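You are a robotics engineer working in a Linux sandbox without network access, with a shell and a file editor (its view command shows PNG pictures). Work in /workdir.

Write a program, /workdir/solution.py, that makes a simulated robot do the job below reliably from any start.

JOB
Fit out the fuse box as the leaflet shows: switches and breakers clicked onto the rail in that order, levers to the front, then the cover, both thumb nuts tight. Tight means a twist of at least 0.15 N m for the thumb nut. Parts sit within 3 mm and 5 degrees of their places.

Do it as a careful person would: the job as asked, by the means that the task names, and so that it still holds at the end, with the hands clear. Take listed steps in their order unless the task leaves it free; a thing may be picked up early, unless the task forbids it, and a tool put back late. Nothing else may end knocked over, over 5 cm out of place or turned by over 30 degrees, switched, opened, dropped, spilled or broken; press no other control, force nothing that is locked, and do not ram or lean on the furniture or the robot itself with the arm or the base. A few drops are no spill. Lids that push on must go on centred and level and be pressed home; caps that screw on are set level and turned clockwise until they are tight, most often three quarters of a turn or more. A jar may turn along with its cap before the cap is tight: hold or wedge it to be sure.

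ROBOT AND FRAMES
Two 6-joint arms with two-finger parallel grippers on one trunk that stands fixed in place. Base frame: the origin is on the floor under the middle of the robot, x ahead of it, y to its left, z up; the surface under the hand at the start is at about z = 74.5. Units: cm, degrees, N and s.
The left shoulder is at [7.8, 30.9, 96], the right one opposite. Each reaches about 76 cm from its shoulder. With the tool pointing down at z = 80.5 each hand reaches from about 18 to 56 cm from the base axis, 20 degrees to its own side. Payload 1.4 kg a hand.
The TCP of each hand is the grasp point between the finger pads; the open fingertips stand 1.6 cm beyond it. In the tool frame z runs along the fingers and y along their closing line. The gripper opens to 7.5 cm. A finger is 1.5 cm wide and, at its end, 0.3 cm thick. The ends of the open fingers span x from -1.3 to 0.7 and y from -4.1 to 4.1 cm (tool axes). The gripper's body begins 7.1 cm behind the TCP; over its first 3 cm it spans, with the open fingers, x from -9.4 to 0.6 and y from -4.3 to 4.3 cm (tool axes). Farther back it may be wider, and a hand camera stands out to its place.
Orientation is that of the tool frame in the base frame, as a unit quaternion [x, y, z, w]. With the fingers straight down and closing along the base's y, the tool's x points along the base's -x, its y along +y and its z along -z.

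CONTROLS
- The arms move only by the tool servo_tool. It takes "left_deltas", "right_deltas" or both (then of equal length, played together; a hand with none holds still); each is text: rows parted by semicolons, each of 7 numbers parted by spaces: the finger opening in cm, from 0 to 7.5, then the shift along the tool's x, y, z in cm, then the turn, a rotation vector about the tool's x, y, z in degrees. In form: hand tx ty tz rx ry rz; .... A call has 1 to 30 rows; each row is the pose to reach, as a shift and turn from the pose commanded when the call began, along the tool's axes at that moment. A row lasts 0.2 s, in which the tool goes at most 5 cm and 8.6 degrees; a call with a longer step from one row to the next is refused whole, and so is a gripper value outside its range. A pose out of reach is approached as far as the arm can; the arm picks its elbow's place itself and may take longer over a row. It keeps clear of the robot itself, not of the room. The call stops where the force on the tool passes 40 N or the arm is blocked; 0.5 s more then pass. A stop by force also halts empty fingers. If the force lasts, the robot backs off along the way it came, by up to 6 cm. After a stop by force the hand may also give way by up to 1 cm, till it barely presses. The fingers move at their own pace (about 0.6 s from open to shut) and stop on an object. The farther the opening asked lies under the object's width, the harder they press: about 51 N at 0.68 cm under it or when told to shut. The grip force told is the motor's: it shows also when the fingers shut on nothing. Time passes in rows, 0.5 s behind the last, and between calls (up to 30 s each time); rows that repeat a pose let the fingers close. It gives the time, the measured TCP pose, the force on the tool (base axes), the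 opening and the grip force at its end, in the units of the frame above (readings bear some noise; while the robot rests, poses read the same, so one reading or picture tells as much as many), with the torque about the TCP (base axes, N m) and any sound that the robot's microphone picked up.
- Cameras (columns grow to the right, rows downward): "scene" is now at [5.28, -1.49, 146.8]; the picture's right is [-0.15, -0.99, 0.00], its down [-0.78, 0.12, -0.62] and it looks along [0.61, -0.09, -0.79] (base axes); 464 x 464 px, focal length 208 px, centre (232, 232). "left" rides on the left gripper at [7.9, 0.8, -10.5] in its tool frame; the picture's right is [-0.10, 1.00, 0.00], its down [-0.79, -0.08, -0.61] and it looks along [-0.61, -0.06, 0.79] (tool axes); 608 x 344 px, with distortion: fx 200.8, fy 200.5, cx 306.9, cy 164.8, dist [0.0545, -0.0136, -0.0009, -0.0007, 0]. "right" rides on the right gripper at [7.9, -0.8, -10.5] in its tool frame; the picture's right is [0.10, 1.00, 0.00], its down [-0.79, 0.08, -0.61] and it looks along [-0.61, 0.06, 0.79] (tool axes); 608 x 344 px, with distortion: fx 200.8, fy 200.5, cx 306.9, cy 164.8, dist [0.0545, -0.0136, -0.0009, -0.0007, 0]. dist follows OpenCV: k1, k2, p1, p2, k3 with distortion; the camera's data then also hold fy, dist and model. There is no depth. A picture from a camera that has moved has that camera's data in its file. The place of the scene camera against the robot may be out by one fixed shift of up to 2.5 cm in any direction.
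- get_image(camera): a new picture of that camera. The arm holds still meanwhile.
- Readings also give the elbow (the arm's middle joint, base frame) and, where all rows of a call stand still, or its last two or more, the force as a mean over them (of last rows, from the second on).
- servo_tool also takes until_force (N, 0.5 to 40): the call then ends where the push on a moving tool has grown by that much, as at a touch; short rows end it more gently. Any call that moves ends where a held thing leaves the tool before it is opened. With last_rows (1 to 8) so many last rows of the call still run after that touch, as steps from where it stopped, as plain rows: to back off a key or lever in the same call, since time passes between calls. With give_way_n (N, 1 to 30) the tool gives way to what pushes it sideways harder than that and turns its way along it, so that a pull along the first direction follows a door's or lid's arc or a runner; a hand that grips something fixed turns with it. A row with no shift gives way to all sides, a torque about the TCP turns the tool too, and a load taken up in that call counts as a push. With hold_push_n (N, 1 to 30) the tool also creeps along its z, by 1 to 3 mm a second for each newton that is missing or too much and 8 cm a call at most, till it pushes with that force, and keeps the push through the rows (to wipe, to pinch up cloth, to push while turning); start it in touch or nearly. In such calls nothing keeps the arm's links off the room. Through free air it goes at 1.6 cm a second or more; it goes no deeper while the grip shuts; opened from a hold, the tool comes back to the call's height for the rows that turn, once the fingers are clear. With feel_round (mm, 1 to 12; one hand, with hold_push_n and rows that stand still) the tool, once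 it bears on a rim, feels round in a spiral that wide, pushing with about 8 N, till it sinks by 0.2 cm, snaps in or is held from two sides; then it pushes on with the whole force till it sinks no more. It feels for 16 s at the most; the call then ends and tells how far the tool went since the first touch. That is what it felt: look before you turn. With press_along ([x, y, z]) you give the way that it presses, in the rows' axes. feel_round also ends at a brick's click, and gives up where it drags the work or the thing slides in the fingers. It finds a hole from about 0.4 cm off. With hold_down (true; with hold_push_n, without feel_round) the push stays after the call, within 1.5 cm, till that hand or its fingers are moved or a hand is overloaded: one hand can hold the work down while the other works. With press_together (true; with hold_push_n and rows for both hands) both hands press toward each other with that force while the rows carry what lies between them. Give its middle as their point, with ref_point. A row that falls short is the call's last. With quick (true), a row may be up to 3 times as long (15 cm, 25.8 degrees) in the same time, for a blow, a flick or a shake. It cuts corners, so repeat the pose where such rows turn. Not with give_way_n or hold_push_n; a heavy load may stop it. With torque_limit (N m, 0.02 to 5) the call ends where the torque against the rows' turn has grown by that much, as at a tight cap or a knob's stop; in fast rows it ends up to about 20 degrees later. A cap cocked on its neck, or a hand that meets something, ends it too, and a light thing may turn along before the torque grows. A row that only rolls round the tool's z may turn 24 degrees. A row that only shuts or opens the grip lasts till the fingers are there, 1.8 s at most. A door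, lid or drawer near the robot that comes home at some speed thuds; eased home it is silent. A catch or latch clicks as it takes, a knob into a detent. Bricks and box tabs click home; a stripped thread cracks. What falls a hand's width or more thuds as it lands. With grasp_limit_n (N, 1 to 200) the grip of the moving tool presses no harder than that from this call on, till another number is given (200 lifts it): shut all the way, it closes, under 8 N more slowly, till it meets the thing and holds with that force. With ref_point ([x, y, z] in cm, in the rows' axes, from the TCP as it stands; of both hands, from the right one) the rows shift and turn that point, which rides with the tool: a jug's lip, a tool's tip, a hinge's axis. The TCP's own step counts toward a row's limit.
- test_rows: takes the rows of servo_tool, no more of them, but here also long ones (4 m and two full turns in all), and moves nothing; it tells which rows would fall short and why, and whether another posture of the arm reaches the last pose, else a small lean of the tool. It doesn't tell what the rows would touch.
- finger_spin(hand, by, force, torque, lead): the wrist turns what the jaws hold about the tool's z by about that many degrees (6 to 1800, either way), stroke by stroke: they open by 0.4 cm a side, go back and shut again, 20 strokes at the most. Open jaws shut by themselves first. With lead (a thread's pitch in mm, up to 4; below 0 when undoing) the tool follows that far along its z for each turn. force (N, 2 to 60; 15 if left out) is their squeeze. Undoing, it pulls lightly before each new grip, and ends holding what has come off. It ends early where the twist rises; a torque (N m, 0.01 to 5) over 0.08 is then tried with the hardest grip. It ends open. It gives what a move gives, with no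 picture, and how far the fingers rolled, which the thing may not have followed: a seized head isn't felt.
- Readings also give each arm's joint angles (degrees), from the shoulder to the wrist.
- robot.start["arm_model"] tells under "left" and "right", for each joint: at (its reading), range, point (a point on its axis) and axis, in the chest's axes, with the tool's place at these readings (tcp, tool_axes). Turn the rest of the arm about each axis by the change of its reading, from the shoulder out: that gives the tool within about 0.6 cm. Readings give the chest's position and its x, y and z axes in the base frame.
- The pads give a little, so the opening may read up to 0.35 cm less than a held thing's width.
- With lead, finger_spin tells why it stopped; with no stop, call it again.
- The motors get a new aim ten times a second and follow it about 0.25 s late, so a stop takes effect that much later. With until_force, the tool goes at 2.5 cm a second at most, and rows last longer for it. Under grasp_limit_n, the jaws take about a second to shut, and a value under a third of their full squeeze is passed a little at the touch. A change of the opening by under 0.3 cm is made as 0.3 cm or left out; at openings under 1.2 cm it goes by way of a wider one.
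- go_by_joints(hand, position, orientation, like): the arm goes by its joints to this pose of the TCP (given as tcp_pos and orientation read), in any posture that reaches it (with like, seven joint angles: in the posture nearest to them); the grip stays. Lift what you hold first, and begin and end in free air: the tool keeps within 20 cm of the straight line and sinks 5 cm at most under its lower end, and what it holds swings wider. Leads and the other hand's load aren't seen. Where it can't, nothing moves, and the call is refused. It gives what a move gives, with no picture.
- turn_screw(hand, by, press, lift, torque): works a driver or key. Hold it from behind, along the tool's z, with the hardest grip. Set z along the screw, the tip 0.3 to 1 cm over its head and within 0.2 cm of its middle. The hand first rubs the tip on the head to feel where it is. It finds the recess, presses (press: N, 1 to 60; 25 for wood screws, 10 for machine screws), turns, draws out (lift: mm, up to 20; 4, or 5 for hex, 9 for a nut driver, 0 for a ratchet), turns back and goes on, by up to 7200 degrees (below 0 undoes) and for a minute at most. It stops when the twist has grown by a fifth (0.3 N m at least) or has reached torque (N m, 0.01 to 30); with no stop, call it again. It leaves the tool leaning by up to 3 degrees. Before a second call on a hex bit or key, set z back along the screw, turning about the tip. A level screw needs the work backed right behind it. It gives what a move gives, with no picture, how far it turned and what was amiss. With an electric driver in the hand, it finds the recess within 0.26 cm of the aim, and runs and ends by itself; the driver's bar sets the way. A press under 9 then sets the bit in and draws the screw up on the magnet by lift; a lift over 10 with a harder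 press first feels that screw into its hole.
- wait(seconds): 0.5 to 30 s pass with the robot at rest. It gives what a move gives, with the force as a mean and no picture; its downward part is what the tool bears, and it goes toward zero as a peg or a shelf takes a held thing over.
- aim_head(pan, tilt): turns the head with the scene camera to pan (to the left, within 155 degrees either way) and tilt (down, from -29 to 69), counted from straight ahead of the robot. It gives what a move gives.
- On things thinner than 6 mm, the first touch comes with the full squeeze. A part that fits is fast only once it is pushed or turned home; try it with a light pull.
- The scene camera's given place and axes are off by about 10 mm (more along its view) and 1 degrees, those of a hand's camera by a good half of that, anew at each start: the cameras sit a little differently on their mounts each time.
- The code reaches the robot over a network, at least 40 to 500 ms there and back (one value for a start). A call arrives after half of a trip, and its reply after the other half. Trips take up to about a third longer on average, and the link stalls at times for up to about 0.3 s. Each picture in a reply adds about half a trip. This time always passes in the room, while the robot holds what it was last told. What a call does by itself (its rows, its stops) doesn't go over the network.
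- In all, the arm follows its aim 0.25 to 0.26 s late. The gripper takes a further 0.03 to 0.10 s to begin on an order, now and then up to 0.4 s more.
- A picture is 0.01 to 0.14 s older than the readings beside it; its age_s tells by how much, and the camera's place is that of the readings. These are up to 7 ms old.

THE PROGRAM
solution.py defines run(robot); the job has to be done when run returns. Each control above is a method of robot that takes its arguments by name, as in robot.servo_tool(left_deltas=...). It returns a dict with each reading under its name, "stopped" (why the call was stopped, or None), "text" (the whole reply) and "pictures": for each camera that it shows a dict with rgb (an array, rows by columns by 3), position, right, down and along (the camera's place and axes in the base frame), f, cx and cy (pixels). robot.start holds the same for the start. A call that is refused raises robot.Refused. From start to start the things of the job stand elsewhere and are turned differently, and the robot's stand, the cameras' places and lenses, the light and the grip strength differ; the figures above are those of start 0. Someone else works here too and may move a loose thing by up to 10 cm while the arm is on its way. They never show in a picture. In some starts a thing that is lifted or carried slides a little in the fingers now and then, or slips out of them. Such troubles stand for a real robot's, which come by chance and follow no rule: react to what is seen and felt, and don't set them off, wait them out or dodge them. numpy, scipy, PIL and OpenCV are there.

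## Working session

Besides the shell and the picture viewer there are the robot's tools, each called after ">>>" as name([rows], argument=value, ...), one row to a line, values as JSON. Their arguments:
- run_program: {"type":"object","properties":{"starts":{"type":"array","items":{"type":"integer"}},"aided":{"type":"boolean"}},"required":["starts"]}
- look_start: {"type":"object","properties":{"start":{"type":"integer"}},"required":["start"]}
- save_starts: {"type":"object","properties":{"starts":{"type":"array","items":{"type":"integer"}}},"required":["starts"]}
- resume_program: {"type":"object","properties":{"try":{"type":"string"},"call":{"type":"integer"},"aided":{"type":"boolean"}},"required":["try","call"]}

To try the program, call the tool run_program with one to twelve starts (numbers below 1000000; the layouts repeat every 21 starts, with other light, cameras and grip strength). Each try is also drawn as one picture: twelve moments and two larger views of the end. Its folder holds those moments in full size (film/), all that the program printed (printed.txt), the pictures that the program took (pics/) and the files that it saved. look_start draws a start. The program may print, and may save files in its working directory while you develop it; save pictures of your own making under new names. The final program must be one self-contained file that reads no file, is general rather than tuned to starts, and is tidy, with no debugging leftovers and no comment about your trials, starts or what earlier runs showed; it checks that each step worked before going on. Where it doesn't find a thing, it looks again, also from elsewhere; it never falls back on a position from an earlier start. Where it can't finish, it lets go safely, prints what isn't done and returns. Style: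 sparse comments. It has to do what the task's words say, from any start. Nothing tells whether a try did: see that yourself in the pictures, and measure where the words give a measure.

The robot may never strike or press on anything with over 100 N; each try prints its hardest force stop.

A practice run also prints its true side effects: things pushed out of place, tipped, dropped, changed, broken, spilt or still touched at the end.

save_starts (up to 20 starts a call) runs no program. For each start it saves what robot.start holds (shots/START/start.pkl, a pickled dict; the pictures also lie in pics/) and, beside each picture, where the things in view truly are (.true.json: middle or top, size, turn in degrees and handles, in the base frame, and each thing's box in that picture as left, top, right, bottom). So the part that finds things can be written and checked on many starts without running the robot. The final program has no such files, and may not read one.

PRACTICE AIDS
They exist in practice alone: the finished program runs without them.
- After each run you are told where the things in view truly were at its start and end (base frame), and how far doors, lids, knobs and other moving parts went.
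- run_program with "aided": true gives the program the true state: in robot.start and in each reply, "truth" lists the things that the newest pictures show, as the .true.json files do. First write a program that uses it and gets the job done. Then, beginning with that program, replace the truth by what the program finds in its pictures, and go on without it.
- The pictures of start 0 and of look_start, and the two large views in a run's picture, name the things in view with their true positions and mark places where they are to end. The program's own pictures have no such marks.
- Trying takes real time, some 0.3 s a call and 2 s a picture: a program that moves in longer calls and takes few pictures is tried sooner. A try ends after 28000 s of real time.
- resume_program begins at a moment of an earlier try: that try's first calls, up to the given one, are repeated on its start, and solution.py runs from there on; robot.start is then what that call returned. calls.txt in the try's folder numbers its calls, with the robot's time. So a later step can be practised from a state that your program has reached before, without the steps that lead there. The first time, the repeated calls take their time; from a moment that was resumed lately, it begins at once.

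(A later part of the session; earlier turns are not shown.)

```bash
cd /workdir; cat tools/kin.py exp/lib0.py tools/dims.py tools/fing.py tools/u.py
```

```text
import numpy as np
from scipy.spatial.transform import Rotation as Rot
def rot(v):
    v=np.asarray(v,float);a=np.linalg.norm(v)
    if a<1e-12: return np.eye(3)
    k=v/a;K=np.array([[0,-k[2],k[1]],[k[2],0,-k[0]],[-k[1],k[0],0]])
    return np.eye(3)+np.sin(a)*K+(1-np.cos(a))*K@K
class Kin:
    def __init__(s,start,side):
        m=start['arm_model'][side];I=[0,1,3,4,5,6]
        c=np.array(start['chest position'])
        s.at=np.array(m['at'])[I];s.rng=np.array(m['range'])[I];s.pt=np.array(m['point'])[I]+c
        s.ax=np.array(m['axis'])[I];s.ax/=np.linalg.norm(s.ax,axis=1)[:,None];s.tcp=np.array(m['tcp'])+c
        s.R=Rot.from_matrix(np.array(m['tool_axes']).T).as_matrix()
    def fk(s,q,full=False):
        R=np.eye(3);t=np.zeros(3);P=[];A=[]
        for i in range(6):
            P.append(R@s.pt[i]+t);A.append(R@s.ax[i])
            r=rot(s.ax[i]*np.radians(q[i]-s.at[i]))
            t=R@(s.pt[i]-r@s.pt[i])+t;R=R@r
        p=R@s.tcp+t
        if full: return p,R@s.R,np.array(P),np.array(A)
        return p,R@s.R
    def ik(s,p,R,q0=None):
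        q=np.array(s.at if q0 is None else q0,float)
        for it in range(100):
            pp,RR,P,A=s.fk(q,True)
            e=np.r_[p-pp,20*Rot.from_matrix(R@RR.T).as_rotvec()]
            if np.linalg.norm(e)<1e-3: break
            J=np.r_[np.cross(A,pp-P).T,20*A.T]
            dq=np.degrees(np.linalg.solve(J.T@J+0.5*np.eye(6),J.T@e))
            dq*=min(1,20/np.abs(dq).max())
            q=np.clip(q+dq,s.rng[:,0],s.rng[:,1])
        return q,np.linalg.norm(e)
DOWN=np.diag([-1.,1,-1])
def ori(yaw=0,pitch=0,roll=0):
    return rot([0,0,np.radians(yaw)])@rot([0,-np.radians(pitch),0])@rot([np.radians(roll),0,0])@DOWN
import pickle
np.set_printoptions(precision=2,suppress=True,linewidth=200)
LOG=[]
class Arm:
    def __init__(s,robot,side):
        s.r=robot;s.side=side;s.last=robot.start
        s.p,s.R=s.meas();s.g=robot.start[side+'_grip_width']
        if 'arm_model' in robot.start: s.kin=Kin(robot.start,side)
    def meas(s):
        return np.array(s.last[s.side+'_tcp_pos']),Rot.from_quat(s.last[s.side+'_orientation']).as_matrix()
    def rows(s,poses,tag='',**kw):
        txt=[]
        for p,R,g in poses:
            d=s.R.T@(p-s.p);rv=np.degrees(Rot.from_matrix(s.R.T@R).as_rotvec())
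            txt.append(' '.join('%.4f'%x for x in [g,*d,*rv]))
        r=s.r.servo_tool(**{s.side+'_deltas':'; '.join(txt)},**kw)
        s.last=r;s.p,s.R,s.g=poses[-1]
        mp,mR=s.meas()
        if r['stopped']: s.p,s.R=mp,mR
        LOG.append(dict(tag=tag,side=s.side,cmd=(s.p,s.R,s.g),kw=kw,r=r))
        print(len(LOG),tag,s.side[0],'t=%.1f'%r['clock'],'cmd',s.p,'err',mp-s.p,np.degrees(Rot.from_matrix(mR@s.R.T).as_rotvec()),'F',r[s.side+'_force'],'T',r[s.side+'_wrist_torque'],'g',r[s.side+'_grip_width'],r[s.side+'_grasp_force'],r['stopped'],r.get('sound',''),list(r.get('pictures',{})))
        return r
    def go(s,p,R=None,g=None,v=3.,w=7.,hold=0,tag='',**kw):
        p=np.array(p,float);R=s.R if R is None else R;g=s.g if g is None else g
        rv=Rot.from_matrix(R@s.R.T).as_rotvec()
        n=int(max(1,np.ceil(np.linalg.norm(p-s.p)/v),np.ceil(np.degrees(np.linalg.norm(rv))/w)))
        P=[(s.p+(p-s.p)*k/n,rot(rv*k/n)@s.R,g) for k in range(1,n+1)]
        P+=[P[-1]]*hold
        while P:
            r=s.rows(P[:30],tag,**kw);P=P[30:]
            if r['stopped']: break
        return r
    def pic(s,tag='',cam=None):
        r=s.r.get_image(camera=cam or s.side)
        LOG.append(dict(tag=tag,side=cam or s.side,r=r));print(len(LOG),'pic',tag)
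        return r
    def view(s,cam,yaw,pitch,roll=0,tag='',spin=0):
        R=ori(yaw,pitch,roll)@rot([0,0,np.radians(spin)]);p=np.array(cam)-R@np.array([7.9,.8 if s.side=='left' else -.8,-10.5])
        q,e=s.kin.ik(p,R)
        if e>.05 or q[2]<22: print('unreachable',tag,q,e);return
        s.go(p,R,tag=tag);return s.pic(tag)
def run(robot):
    try: main(robot)
    finally: pickle.dump(dict(start=robot.start,log=LOG),open('log.pkl','wb'))
TABLE=(125,125,125);WHITE=(185,182,175);WOOD=(160,122,78);DARK=(50,50,52);GREY=(85,85,88);STEEL=(150,150,152);BRASS=(150,112,40)
TINT=dict(red=(185,50,45),orange=(215,120,40),purple=(130,70,165),yellow=(210,175,40),blue=(45,90,175),black=(50,50,50),green=(50,150,75))
ORDER=['red','orange','purple','yellow','blue','black','green']
BOXD=dict(bz=1.5,wx=7.5,wy=13.5,wt=.3,wz=7.05,fz=1.8,rx=1.75,ry=9.5,rz=2.55,sx=2.1,sy0=8.2,sy1=9.,sz=4.5,slp=2.5,slw=.25,sll=.6,py=11.8,pr=.7,pz=7.05,str=.25,tx0=5.8,tx1=7.2,ty0=1,ty1=9,tz=2.4,ux0=6.1,ux1=6.9,uy0=1.3,uy1=8.7,uz=3.1,cx=0)
def box_s(d):
    g=type('g',(),d);c=g.cx
    s=[((-9,9),(-15,15),(0,g.bz),WOOD),((-g.wx,g.wx),(-g.wy,g.wy),(g.bz,g.fz),WHITE),((c-g.rx,c+g.rx),(-g.ry,g.ry),(g.rz-.04,g.rz),STEEL)]
    for k,t in((1,'green'),(-1,'blue')):
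        s+=[((k*g.wx,k*(g.wx-g.wt)),(-g.wy,g.wy),(g.fz,g.wz),WHITE),((-g.wx+g.wt,g.wx-g.wt),(k*g.wy,k*(g.wy-g.wt)),(g.fz,g.wz),WHITE),
            ((c-g.sx,c+g.sx),(k*g.sy0,k*g.sy1),(g.rz,g.sz),GREY),((c-g.pr,c+g.pr),(k*g.py-g.pr,k*g.py+g.pr),(g.fz,g.pz),WHITE,1),((c-g.str,c+g.str),(k*g.py-g.str,k*g.py+g.str),(g.pz,8.4),STEEL,1),
            ((g.tx0,g.tx1),(k*g.ty0,k*g.ty1),(g.fz,g.tz),tuple(.6*x for x in TINT[t])),((g.ux0,g.ux1),(k*g.uy0,k*g.uy1),(g.tz,g.uz),BRASS)]
    s+=[((c-g.slw,c+g.slw),(k*g.slp-g.sll,k*g.slp+g.sll),(g.rz,g.rz+.01),DARK) for k in range(-3,4)]
    return s
COVD=dict(t=.3,w0=-2.35,w1=2.35,wy=8.25,hx=0,hy=11.8,hr=.4,b0=4.3,b1=5.3,by=5.5,lx0=-3.5,lx1=-2.8,lg=.1,kx0=-6.7,kx1=-5.3,ky=4,pit=1.8)
def cover_s(d):
    g=type('g',(),d);z=(0,g.t);top=(g.t,g.t+.01)
    s=[((-7.5,g.w0),(-13.5,13.5),z,WHITE),((g.w1,7.5),(-13.5,13.5),z,WHITE),((g.b0,g.b1),(-g.by,g.by),(g.t,1.9),GREY),((g.kx0,g.kx1),(-g.ky,g.ky),top,(200,180,70))]
    for k in(1,-1): s+=[((g.w0,g.w1),(k*g.wy,k*13.5),z,WHITE),((g.hx-g.hr,g.hx+g.hr),(k*g.hy-g.hr,k*g.hy+g.hr),top,DARK,1)]
    y=4.5*g.pit
    for n in ORDER:
        w=g.pit*(2 if n in('red','orange') else 1)
        s.append(((g.lx0,g.lx1),(y-w+g.lg,y-g.lg),top,TINT[n]));y-=w
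    return s
BRKD=dict(sh=4.8,nx=2.25,nz=6.6,gx=1.8,gz=.5,l0=-1.7,l1=-.8,lm=.25,p0=.7,p1=2.05,pm=.12,scx=3.2,scr=.35,dw=0,L=4.1,top=7.3)
def brk_s(d,name,o=(0,0,0)):
    g=type('g',(),d);h=(1.8 if name in('red','orange') else .9)+g.dw;y=(-h,h)
    s=[((-g.L,g.L),y,(g.gz,g.sh),WHITE),((-g.nx,g.nx),y,(g.sh,g.nz),WHITE),((g.l0,g.l1),(-h+g.lm,h-g.lm),(g.nz,g.top),TINT[name]),((g.p0,g.p1),(-h+g.pm,h-g.pm),(g.nz,g.nz+.01),TINT[name])]
    for k in(1,-1):
        s.append(((k*g.gx,k*g.L),y,(0,g.gz),WHITE))
        for c in((-.9,.9) if h>1 else (0,)): s.append(((k*g.scx-g.scr,k*g.scx+g.scr),(c-g.scr,c+g.scr),(g.sh,g.sh+.01),DARK,1))
    return [tuple((a[0]+o[i],a[1]+o[i]) for i,a in enumerate(b[:3]))+b[3:] for b in s]
BRDD=dict(BRKD,bt=.8,stx=1.7,sty=10.5)
SEAT=dict(red=(5.8,-7.5),blue=(5.8,0),orange=(5.8,7.5),black=(-5.8,-8.5),purple=(-5.8,-3),green=(-5.8,2.8),yellow=(-5.8,8.5))
def board_s(d):
    g=type('g',(),d)
    s=[((-11,11),(-11,11),(0,g.bt),WOOD)]+[((k*5.8-g.stx,k*5.8+g.stx),(-g.sty,g.sty),(g.bt,1.6),WOOD) for k in(1,-1)]
    for n,(x,y) in SEAT.items(): s+=brk_s(d,n,(x,y,1.1))
    return s
import sys;sys.path.insert(0,'/workdir/tools')
from u import *
from dims import *
for f in('a_geom','b_shape','d_view'): exec(open(f'/workdir/src/{f}.py').read())
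def tool(rd,side): return pose(Rotation.from_quat(rd[side+'_orientation']).as_matrix(),rd[side+'_tcp_pos'])
def campose(p): return pose(Rotation.from_matrix(np.array([p['right'],p['down'],p['along']]).T).as_matrix(),p['position'])
def draw(view,items,sc=2,box=None):
    im=np.clip(view.image*(.75+.25*view.free[...,None]),0,255).astype(np.uint8)
    im=cv2.resize(im,None,fx=sc,fy=sc,interpolation=cv2.INTER_CUBIC)
    for pts,ok in items:
        for (u,v),o in zip((view.pixels(pts)+.5)*sc-.5,np.broadcast_to(ok,len(pts))):
            if abs(u)<1e4 and abs(v)<1e4: cv2.circle(im,(int(u*16),int(v*16)),12,(0,255,0) if o else (255,0,0),-1,cv2.LINE_AA,4)
    if box: im=im[int(box[1]*sc):int(box[3]*sc),int(box[0]*sc):int(box[2]*sc)]
    return im
exec(open('/workdir/src/e_hand.py').read())
import pickle,glob,numpy as np,cv2
from PIL import Image,ImageDraw
np.set_printoptions(precision=2,suppress=True,linewidth=200)
def load(run): return pickle.load(open(glob.glob(f'/workdir/runs/{run}*/log.pkl')[0],'rb'))
def pics(d):
    out=[];last=d['start']
    for i,e in enumerate(d['log']):
        if 'clock' in e['r']: last=e['r']
        for cam,p in e['r'].get('pictures',{}).items(): out.append(dict(i=i+1,tag=e['tag'],cam=cam,p=p,rd=last,truth=e['r'].get('truth')))
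    return out
def sheet(ims,cols,fn='/workdir/v/a.png'):
    ims=[Image.fromarray(i) if isinstance(i,np.ndarray) else i for i in ims]
    w=max(i.width for i in ims);h=max(i.height for i in ims)
    W=Image.new('RGB',(w*cols,h*((len(ims)+cols-1)//cols)))
    for k,i in enumerate(ims): W.paste(i,(w*(k%cols),h*(k//cols)))
    W.save(fn)
def zoom(rgb,box,sc,gamma=1,ticks=20):
    x0,y0,x1,y1=box
    a=(255*(rgb[y0:y1,x0:x1]/255.)**gamma).astype(np.uint8)
    im=Image.fromarray(a).resize((int((x1-x0)*sc),int((y1-y0)*sc)),Image.BICUBIC);D=ImageDraw.Draw(im)
    if ticks:
        for x in range(-(-x0//ticks)*ticks,x1,ticks):
            D.text(((x-x0+.5)*sc+2,0),str(x),fill='yellow')
            for y in range(-(-y0//ticks)*ticks,y1,ticks):
                u,v=(x-x0+.5)*sc,(y-y0+.5)*sc;D.ellipse((u-1,v-1,u+1,v+1),fill='red')
        for y in range(-(-y0//ticks)*ticks,y1,ticks): D.text((0,(y-y0+.5)*sc),str(y),fill='yellow')
    return im
```

```bash
cd /workdir; cat tools/ba.py tools/fba.py exp/e2.py; ls runs/005_start15 runs/005_start15/pics | head -80; cat shots/15/pics/000_scene.true.json | head -c 3000
```

```text
exec(open('/workdir/tools/fing.py').read())
M,nom=pickle.load(open('/workdir/tools/mounts.pkl','rb'))
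what=sys.argv[1]
fn,D,W,tags={'box':(box_s,BOXD,standing(49,-7.5,74.5),['box']),'cover':(cover_s,COVD,standing(48.5,-40.5,76.6),['cover','up']),'board':(board_s,BRDD,standing(48.5,38.5,74.5),['brk'])}[what]
P=[p for p in pics(load('005')) if p['tag'] in tags]
if what=='board': P+=[p for p in pics(load('004')) if p['tag'] in('brk','brk2','brk4','brk5')]
D=dict(D);sh=Shape(fn(D))
under=Shape([((-12,8),(-14.5,14.5),(-2,-1.2),WOOD)])
oth=lambda T:[(under,T)] if what=='cover' else []
for p in P:
    side=p['cam'];v=p['v']=View(p['p']);m=M[(15,side)];hide_gripper(v,m,7.5)
    p['tool']=campose(p['p'])@inv(nom[side])
    T=m@inv(p['tool'])@W
    r=T[:3,3]-m[:3,3];S=np.zeros((6,6));S[:3,:3]=np.eye(3)*.5;S[3:,3:]=np.eye(3)*2.5*DEG;S[:3,3:]=np.cross(np.eye(3)*2.5*DEG,r).T
    T=search(v,sh,T,S,oth(T));f=Fit(v,sh,T,oth(T),reaches=(6,5,4,3,3));p['T']=f.T
names=list(D);D0=dict(D);fs=1
if len(sys.argv)>2:
  for reach in ([5,4,4,3,3] if len(sys.argv)>3 else [])+[2,2,2,1.5,1.5,1.5,1.2,1.2,1.2,1.2]:
    nv=len(names)+1;n=nv+6*len(P);H=np.zeros((n,n));b=np.zeros(n);sh=Shape(fn(D));shs=[Shape(fn(dict(D,**{k:D[k]+1e-3})),spacing=100) for k in names];res=[]
    for gi,p in enumerate(P):
        T=p['T'];o=Outline(p['v'],sh,T,oth(T));S,off,w=o.match(p['v'],T,reach);w=w*robust(off,reach*1.2)
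        Jv=np.array([((s.points(o.marks)-o.points)@T[:3,:3].T*S[:,:3]).sum(1)*1e3 for s in shs]).T
        at,nm=p['v'].across(carry(T,o.points),o.directions@T[:3,:3].T)
        J=np.c_[Jv,((at-p['v'].centre)*nm).sum(1)/p['v'].f,S];idx=np.r_[np.arange(nv),nv+6*gi+np.arange(6)]
        H[np.ix_(idx,idx)]+=(J.T*w)@J;b[idx]+=(J.T*w)@off;res+=list(off[w>.4])
    H[np.arange(nv-1),np.arange(nv-1)]+=20;H[nv-1,nv-1]+=float(sys.argv[2]) if reach<2.5 else 1e9
    x=np.linalg.solve(H,b)
    for k,dx in zip(names,x): D[k]+=dx
    for gi,p in enumerate(P): p['T']=nudged(p['T'],x[nv+6*gi:nv+6*gi+6]);p['v'].f+=x[nv-1]
  print(np.std(res),P[0]['v'].f,','.join(f'{k}={v:.3f}' for k,v in D.items()))
ims=[]
for p in P:
    f=Fit(p['v'],sh,p['T'],oth(p['T']),reaches=(2,1.5));ims.append(draw(p['v'],[(carry(f.T,f.outline.points),f.hits)],1.8,(70,0,570,220)))
    true=W@inv(f.T)@M[(15,p['cam'])];g=gap(p['tool'],true)
    print(p['i'],p['tool'][:3,3],'q%.2f'%f.quality,g[:3],g[3:]/DEG,'tool:',p['tool'][:3,:3].T@g[:3],p['tool'][:3,:3].T@g[3:]/DEG)
sheet(ims[1:5],2)
exec(open('/workdir/tools/fing.py').read())
import os
groups={}
nom={'left':[],'right':[]}
for s in os.listdir('/workdir/shots'):
    d=pickle.load(open(f'/workdir/shots/{s}/start.pkl','rb'))
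    for side in nom:
        groups[(int(s),side)]=[(View(d['pictures'][side]),7.5)]
        nom[side].append(inv(tool(d,side))@campose(d['pictures'][side]))
for k in nom:
    nom[k]=pose(Rotation.from_matrix([T[:3,:3] for T in nom[k]]).mean().as_matrix(),np.mean([T[:3,3] for T in nom[k]],0));print(k,np.round(nom[k],4).tolist())
for s in(2,6,7,11):
    for p in pics(load(f'006_start{s}')):
        if p['tag'][0]=='f': groups[(s,p['cam'])].append((View(p['p']),p['rd'][p['cam']+'_grip_width']))
# vertices: inner: 0 tip rear,1 tip front,2,3 ; outer 4 tip,5 kink,6,7
V=np.array([[.7,0,1.6],[-.3,0,1.6],[-2.5,.05,-.6],[-4.5,.1,-2.4],[.7,.25,1.6],[.7,.55,-.6],[.7,1.85,-4.0],[.7,2.05,-5.2]])
E=[(0,1,1,2),(1,2,1,8),(2,3,1,8),(4,0,1,1),(5,4,1,6),(6,5,1,12),(7,6,1,3)]
def pts(V,g):
    P=[];D=[];I=[]
    for k in(1,-1):
        W=V*[1,k,1]+[0,k*g/2,0]
        for j,(a,b,sg,n) in enumerate(E):
            t=(np.arange(n)+1)/(n+1)
            P.append(W[a]+t[:,None]*(W[b]-W[a]));D.append(np.tile(unit(W[b]-W[a])*k,(n,1)));I+=[j]*n
    return np.vstack(P),np.vstack(D),np.array(I)
M={}
rng=np.random.default_rng(0)
for key,vs in groups.items():
    T=inv(nom[key[1]]);P,D,I=pts(V,7.5);o=Outline.__new__(Outline);o.points,o.directions,o.sure=P,D,np.ones(len(P),bool);o.step=np.tile([1.,0,0],(len(P),1))
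    best=np.zeros(3)
    for bl,w in((4,.6),(2.5,.25),(1.5,.1)):
        t=best+w*rng.normal(size=(1500,3));sc=o.scores(vs[0][0],np.tile(T[:3,:3],(1500,1,1)),T[:3,3]+t,bl);best=t[sc.argmax()]
    M[key]=nudged(T,np.r_[best,0,0,0])
keys=list(groups);V0=V.copy();nv=V.size
for it,reach in enumerate([5,5,4,4,3,3,2,2,1.5,1.5,1.5]):
    n=nv+6*len(keys);H=np.zeros((n,n));b=np.zeros(n);res=[];qs=[]
    for gi,key in enumerate(keys):
        T=M[key];idx=np.r_[np.arange(nv),nv+6*gi+np.arange(6)];q=[]
        for view,g in groups[key]:
            P,D,I=pts(V,g);Pc=carry(T,P);at,nm=view.across(Pc,D@T[:3,:3].T)
            off,st=view.find_edges(at,nm,np.tile([1.,0,0],(len(P),1)),reach)
            w=np.clip((st-4)/15,0,1)*robust(off,reach*1.2)*4
            if g<3: w[I<3]*=(np.sign(P[I<3,1])*(P[I<3,1]-inv(T)[1,3])>.6)
            S=view.slopes(Pc,nm,T[:3,3])
            Jv=np.array([((pts(V+1e-3*e.reshape(V.shape),g)[0]-P)@T[:3,:3].T*S[:,:3]).sum(1)*1e3 for e in np.eye(nv)]).T
            J=np.c_[Jv,S];H[np.ix_(idx,idx)]+=(J.T*w)@J;b[idx]+=(J.T*w)@off;res+=list(off[w>1]);q.append(np.mean(w>1))
        qs.append(np.mean(q))
        Pr=np.diag([1/.4**2,1/.4**2,1/.7**2]+[1/(.6*DEG)**2]*3);i=idx[nv:]
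        H[np.ix_(i,i)]+=Pr;b[i]+=Pr@gap(T,inv(nom[key[1]]))
    pw=np.full(V.shape,2.);pw[:,2]=1e4;pw[1,2]=1e4
    H[np.arange(nv),np.arange(nv)]+=pw.ravel();b[:nv]+=(pw*(V0-V)).ravel()
    x=np.linalg.solve(H,b);V=V+x[:nv].reshape(V.shape)
    for gi,key in enumerate(keys): M[key]=nudged(M[key],x[nv+6*gi:nv+6*gi+6])
print(np.std(res),np.round(V,3).tolist(),np.sort(qs)[:8])
G=np.array([np.r_[inv(nom[k[1]])[:3,:3]@(inv(M[k])[:3,3]-nom[k[1]][:3,3]),gap(M[k],inv(nom[k[1]]))[3:]/DEG] for k in keys]);print(G.mean(0),G.std(0),np.abs(G).max(0))
for k,g in zip(keys,G):
    if len(groups[k])>1: print(k,g)
pickle.dump((M,nom),open('/workdir/tools/mounts.pkl','wb'))
sheet([draw(v,[(carry(M[k],pts(V,g)[0]),1)],3,(170,110,450,250)) for k in[(11,'right'),(7,'left')] for v,g in groups[k][1::2]],2)
def main(robot):
    L=Arm(robot,'left');R=Arm(robot,'right')
    R.view([36,-40,100],0,0,tag='cover')
    R.view([38,-40,92],0,0,tag='cover')
    R.view([40,-33,92],0,0,tag='cover')
    R.view([48,-52,94],90,0,tag='cover')
    R.view([46,-42,95],90,-25,tag='cover')
    R.view([36,-45,96],45,0,tag='cover')
    R.view([48,-30,96],-90,0,tag='cover')
    R.view([38,-29,94],-90,0,tag='nut')
    R.view([25,-35,94],0,10,tag='nut')
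    R.view([27,-40,86],0,25,tag='nut')
    R.view([26,-36.3,83],0,35,tag='nut')
    R.view([30,-30,102],0,0,tag='up')
    R.view([34,-9,102],0,0,tag='box')
    R.view([38,-12,99],0,0,tag='box')
    R.view([40,-20,99],45,0,tag='box')
    R.view([48,-22,99],90,0,tag='box')
    R.view([47,-13,102],90,-15,tag='box')
    R.view([48,-28,96],90,20,tag='box')
    R.view([30,-12,97],0,20,tag='box')
    R.view([24,-12,90],0,30,tag='box')
    R.view([30,-12,102],0,0,tag='box')
    R.view([48,-6,102],-90,-25,tag='box')
    R.view([46,2,102],-90,-20,tag='box')
    R.view([28,-20,100],0,0,tag='away')
    L.view([33,38,102],0,0,tag='brk')
    L.view([36,32,98],0,0,tag='brk')
    L.view([44,34,98],0,5,tag='brk')
    L.view([47,26,98],90,0,tag='brk')
    L.view([47,19,95],90,15,tag='brk')
    L.view([35,20,99],45,0,tag='brk')
    L.view([47,44,99],-90,0,tag='brk')
    L.view([47,10,100],-90,0,tag='box')
    L.view([40,6,100],-45,0,tag='box')
    L.view([30,20,95],-90,30,tag='grip')
    R.go([32,-12,80],ori());L.pic('grip')
    R.go([32,-12,80],ori(),g=0);L.pic('grip');R.pic('shut')
    R.go([32,-12,80],ori(90),g=4.5);L.pic('grip');R.pic('4.5')
    R.go([32,-12,80],ori(0),g=1.8);R.pic('1.8')
    R.go([32,-15,80],ori(-80),g=7.5);L.pic('grip')
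    L.pic(cam='scene')
runs/005_start15:
calls.txt
film
film.png
log.pkl
pics
printed.txt
solution.py

runs/005_start15/pics:
000_left.json
000_left.png
000_right.json
000_right.png
000_scene.json
000_scene.png
002_right.json
002_right.png
004_right.json
004_right.png
007_right.json
007_right.png
009_right.json
009_right.png
012_right.json
012_right.png
014_right.json
014_right.png
017_right.json
017_right.png
019_right.json
019_right.png
022_right.json
022_right.png
024_right.json
024_right.png
026_right.json
026_right.png
029_right.json
029_right.png
031_right.json
031_right.png
033_right.json
033_right.png
036_right.json
036_right.png
038_right.json
038_right.png
040_right.json
040_right.png
043_right.json
043_right.png
045_right.json
045_right.png
047_right.json
047_right.png
050_right.json
050_right.png
052_right.json
052_right.png
055_right.json
055_right.png
057_left.json
057_left.png
059_left.json
059_left.png
062_left.json
062_left.png
064_left.json
064_left.png
067_left.json
067_left.png
069_left.json
069_left.png
072_left.json
072_left.png
074_left.json
074_left.png
077_left.json
077_left.png
{"time_s": 0.0, "things": [{"name": "fuse box cover", "centre": [48.5, -40.5, 77.5], "size": [27.0, 15.0, 1.9], "yaw": -90.0, "tilt": 0, "foot_top_z": [76.6, 78.5], "box": [295, 201, 373, 235]}, {"name": "red main switch", "centre": [54.3, 31.0, 79.3], "size": [3.6, 8.2, 7.3], "yaw": -90.0, "tilt": 0, "foot_top_z": [75.6, 82.9], "box": [144, 199, 160, 223]}, {"name": "orange safety switch", "centre": [54.3, 46.0, 79.3], "size": [3.6, 8.2, 7.3], "yaw": -90.0, "tilt": 0, "foot_top_z": [75.6, 82.9], "box": [103, 200, 124, 224]}, {"name": "purple breaker", "centre": [42.7, 35.5, 79.3], "size": [1.8, 8.2, 7.3], "yaw": -90.0, "tilt": 0, "foot_top_z": [75.6, 82.9], "box": [128,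 224, 143, 250]}, {"name": "yellow breaker", "centre": [42.7, 47.0, 79.3], "size": [1.8, 8.2, 7.3], "yaw": -90.0, "tilt": 0, "foot_top_z": [75.6, 82.9], "box": [94, 225, 113, 251]}, {"name": "blue breaker", "centre": [54.3, 38.5, 79.3], "size": [1.8, 8.2, 7.3], "yaw": -90.0, "tilt": 0, "foot_top_z": [75.6, 82.9], "box": [126, 199, 140, 224]}, {"name": "black breaker", "centre": [42.7, 30.0, 79.3], "size": [1.8, 8.2, 7.3], "yaw": -90.0, "tilt": 0, "foot_top_z": [75.6, 82.9], "box": [144, 223, 157, 249]}, {"name": "green breaker", "centre": [42.7, 41.3, 79.3], "size": [1.8, 8.2, 7.3], "yaw": -90.0, "tilt": 0, "foot_top_z": [75.6, 82.9], "box": [111, 225, 128, 250]}, {"name": "thumb nut", "centre": [38.0, -35.5, 76.8], "size": [2.4, 2.4, 2.9], "yaw": -90.0, "tilt": 0, "foot_top_z": [75.4, 78.3], "box": [324, 237, 332, 245]}, {"name": "thumb nut", "centre": [38.0, -45.5, 76.8], "size": [2.4, 2.4, 2.9], "yaw": -90.0, "tilt": 0, "foot_top_z": [75.4, 78.3], "box": [350, 236, 359, 244]}, {"name": "cover board", "centre": [46.5, -40.5, 75.5], "size": [29.0, 20.0, 2.1], "yaw": -90.0, "tilt": 0, "foot_top_z": [74.5, 76.6], "box": [291, 205, 378, 249]}, {"name": "breaker board", "centre": [48.5, 38.5, 75.3], "size": [22.0, 22.0, 1.6], "yaw": -90.0, "tilt": 0, "foot_top_z": [74.5, 76.1], "box": [99, 204, 166, 255]}]}
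```

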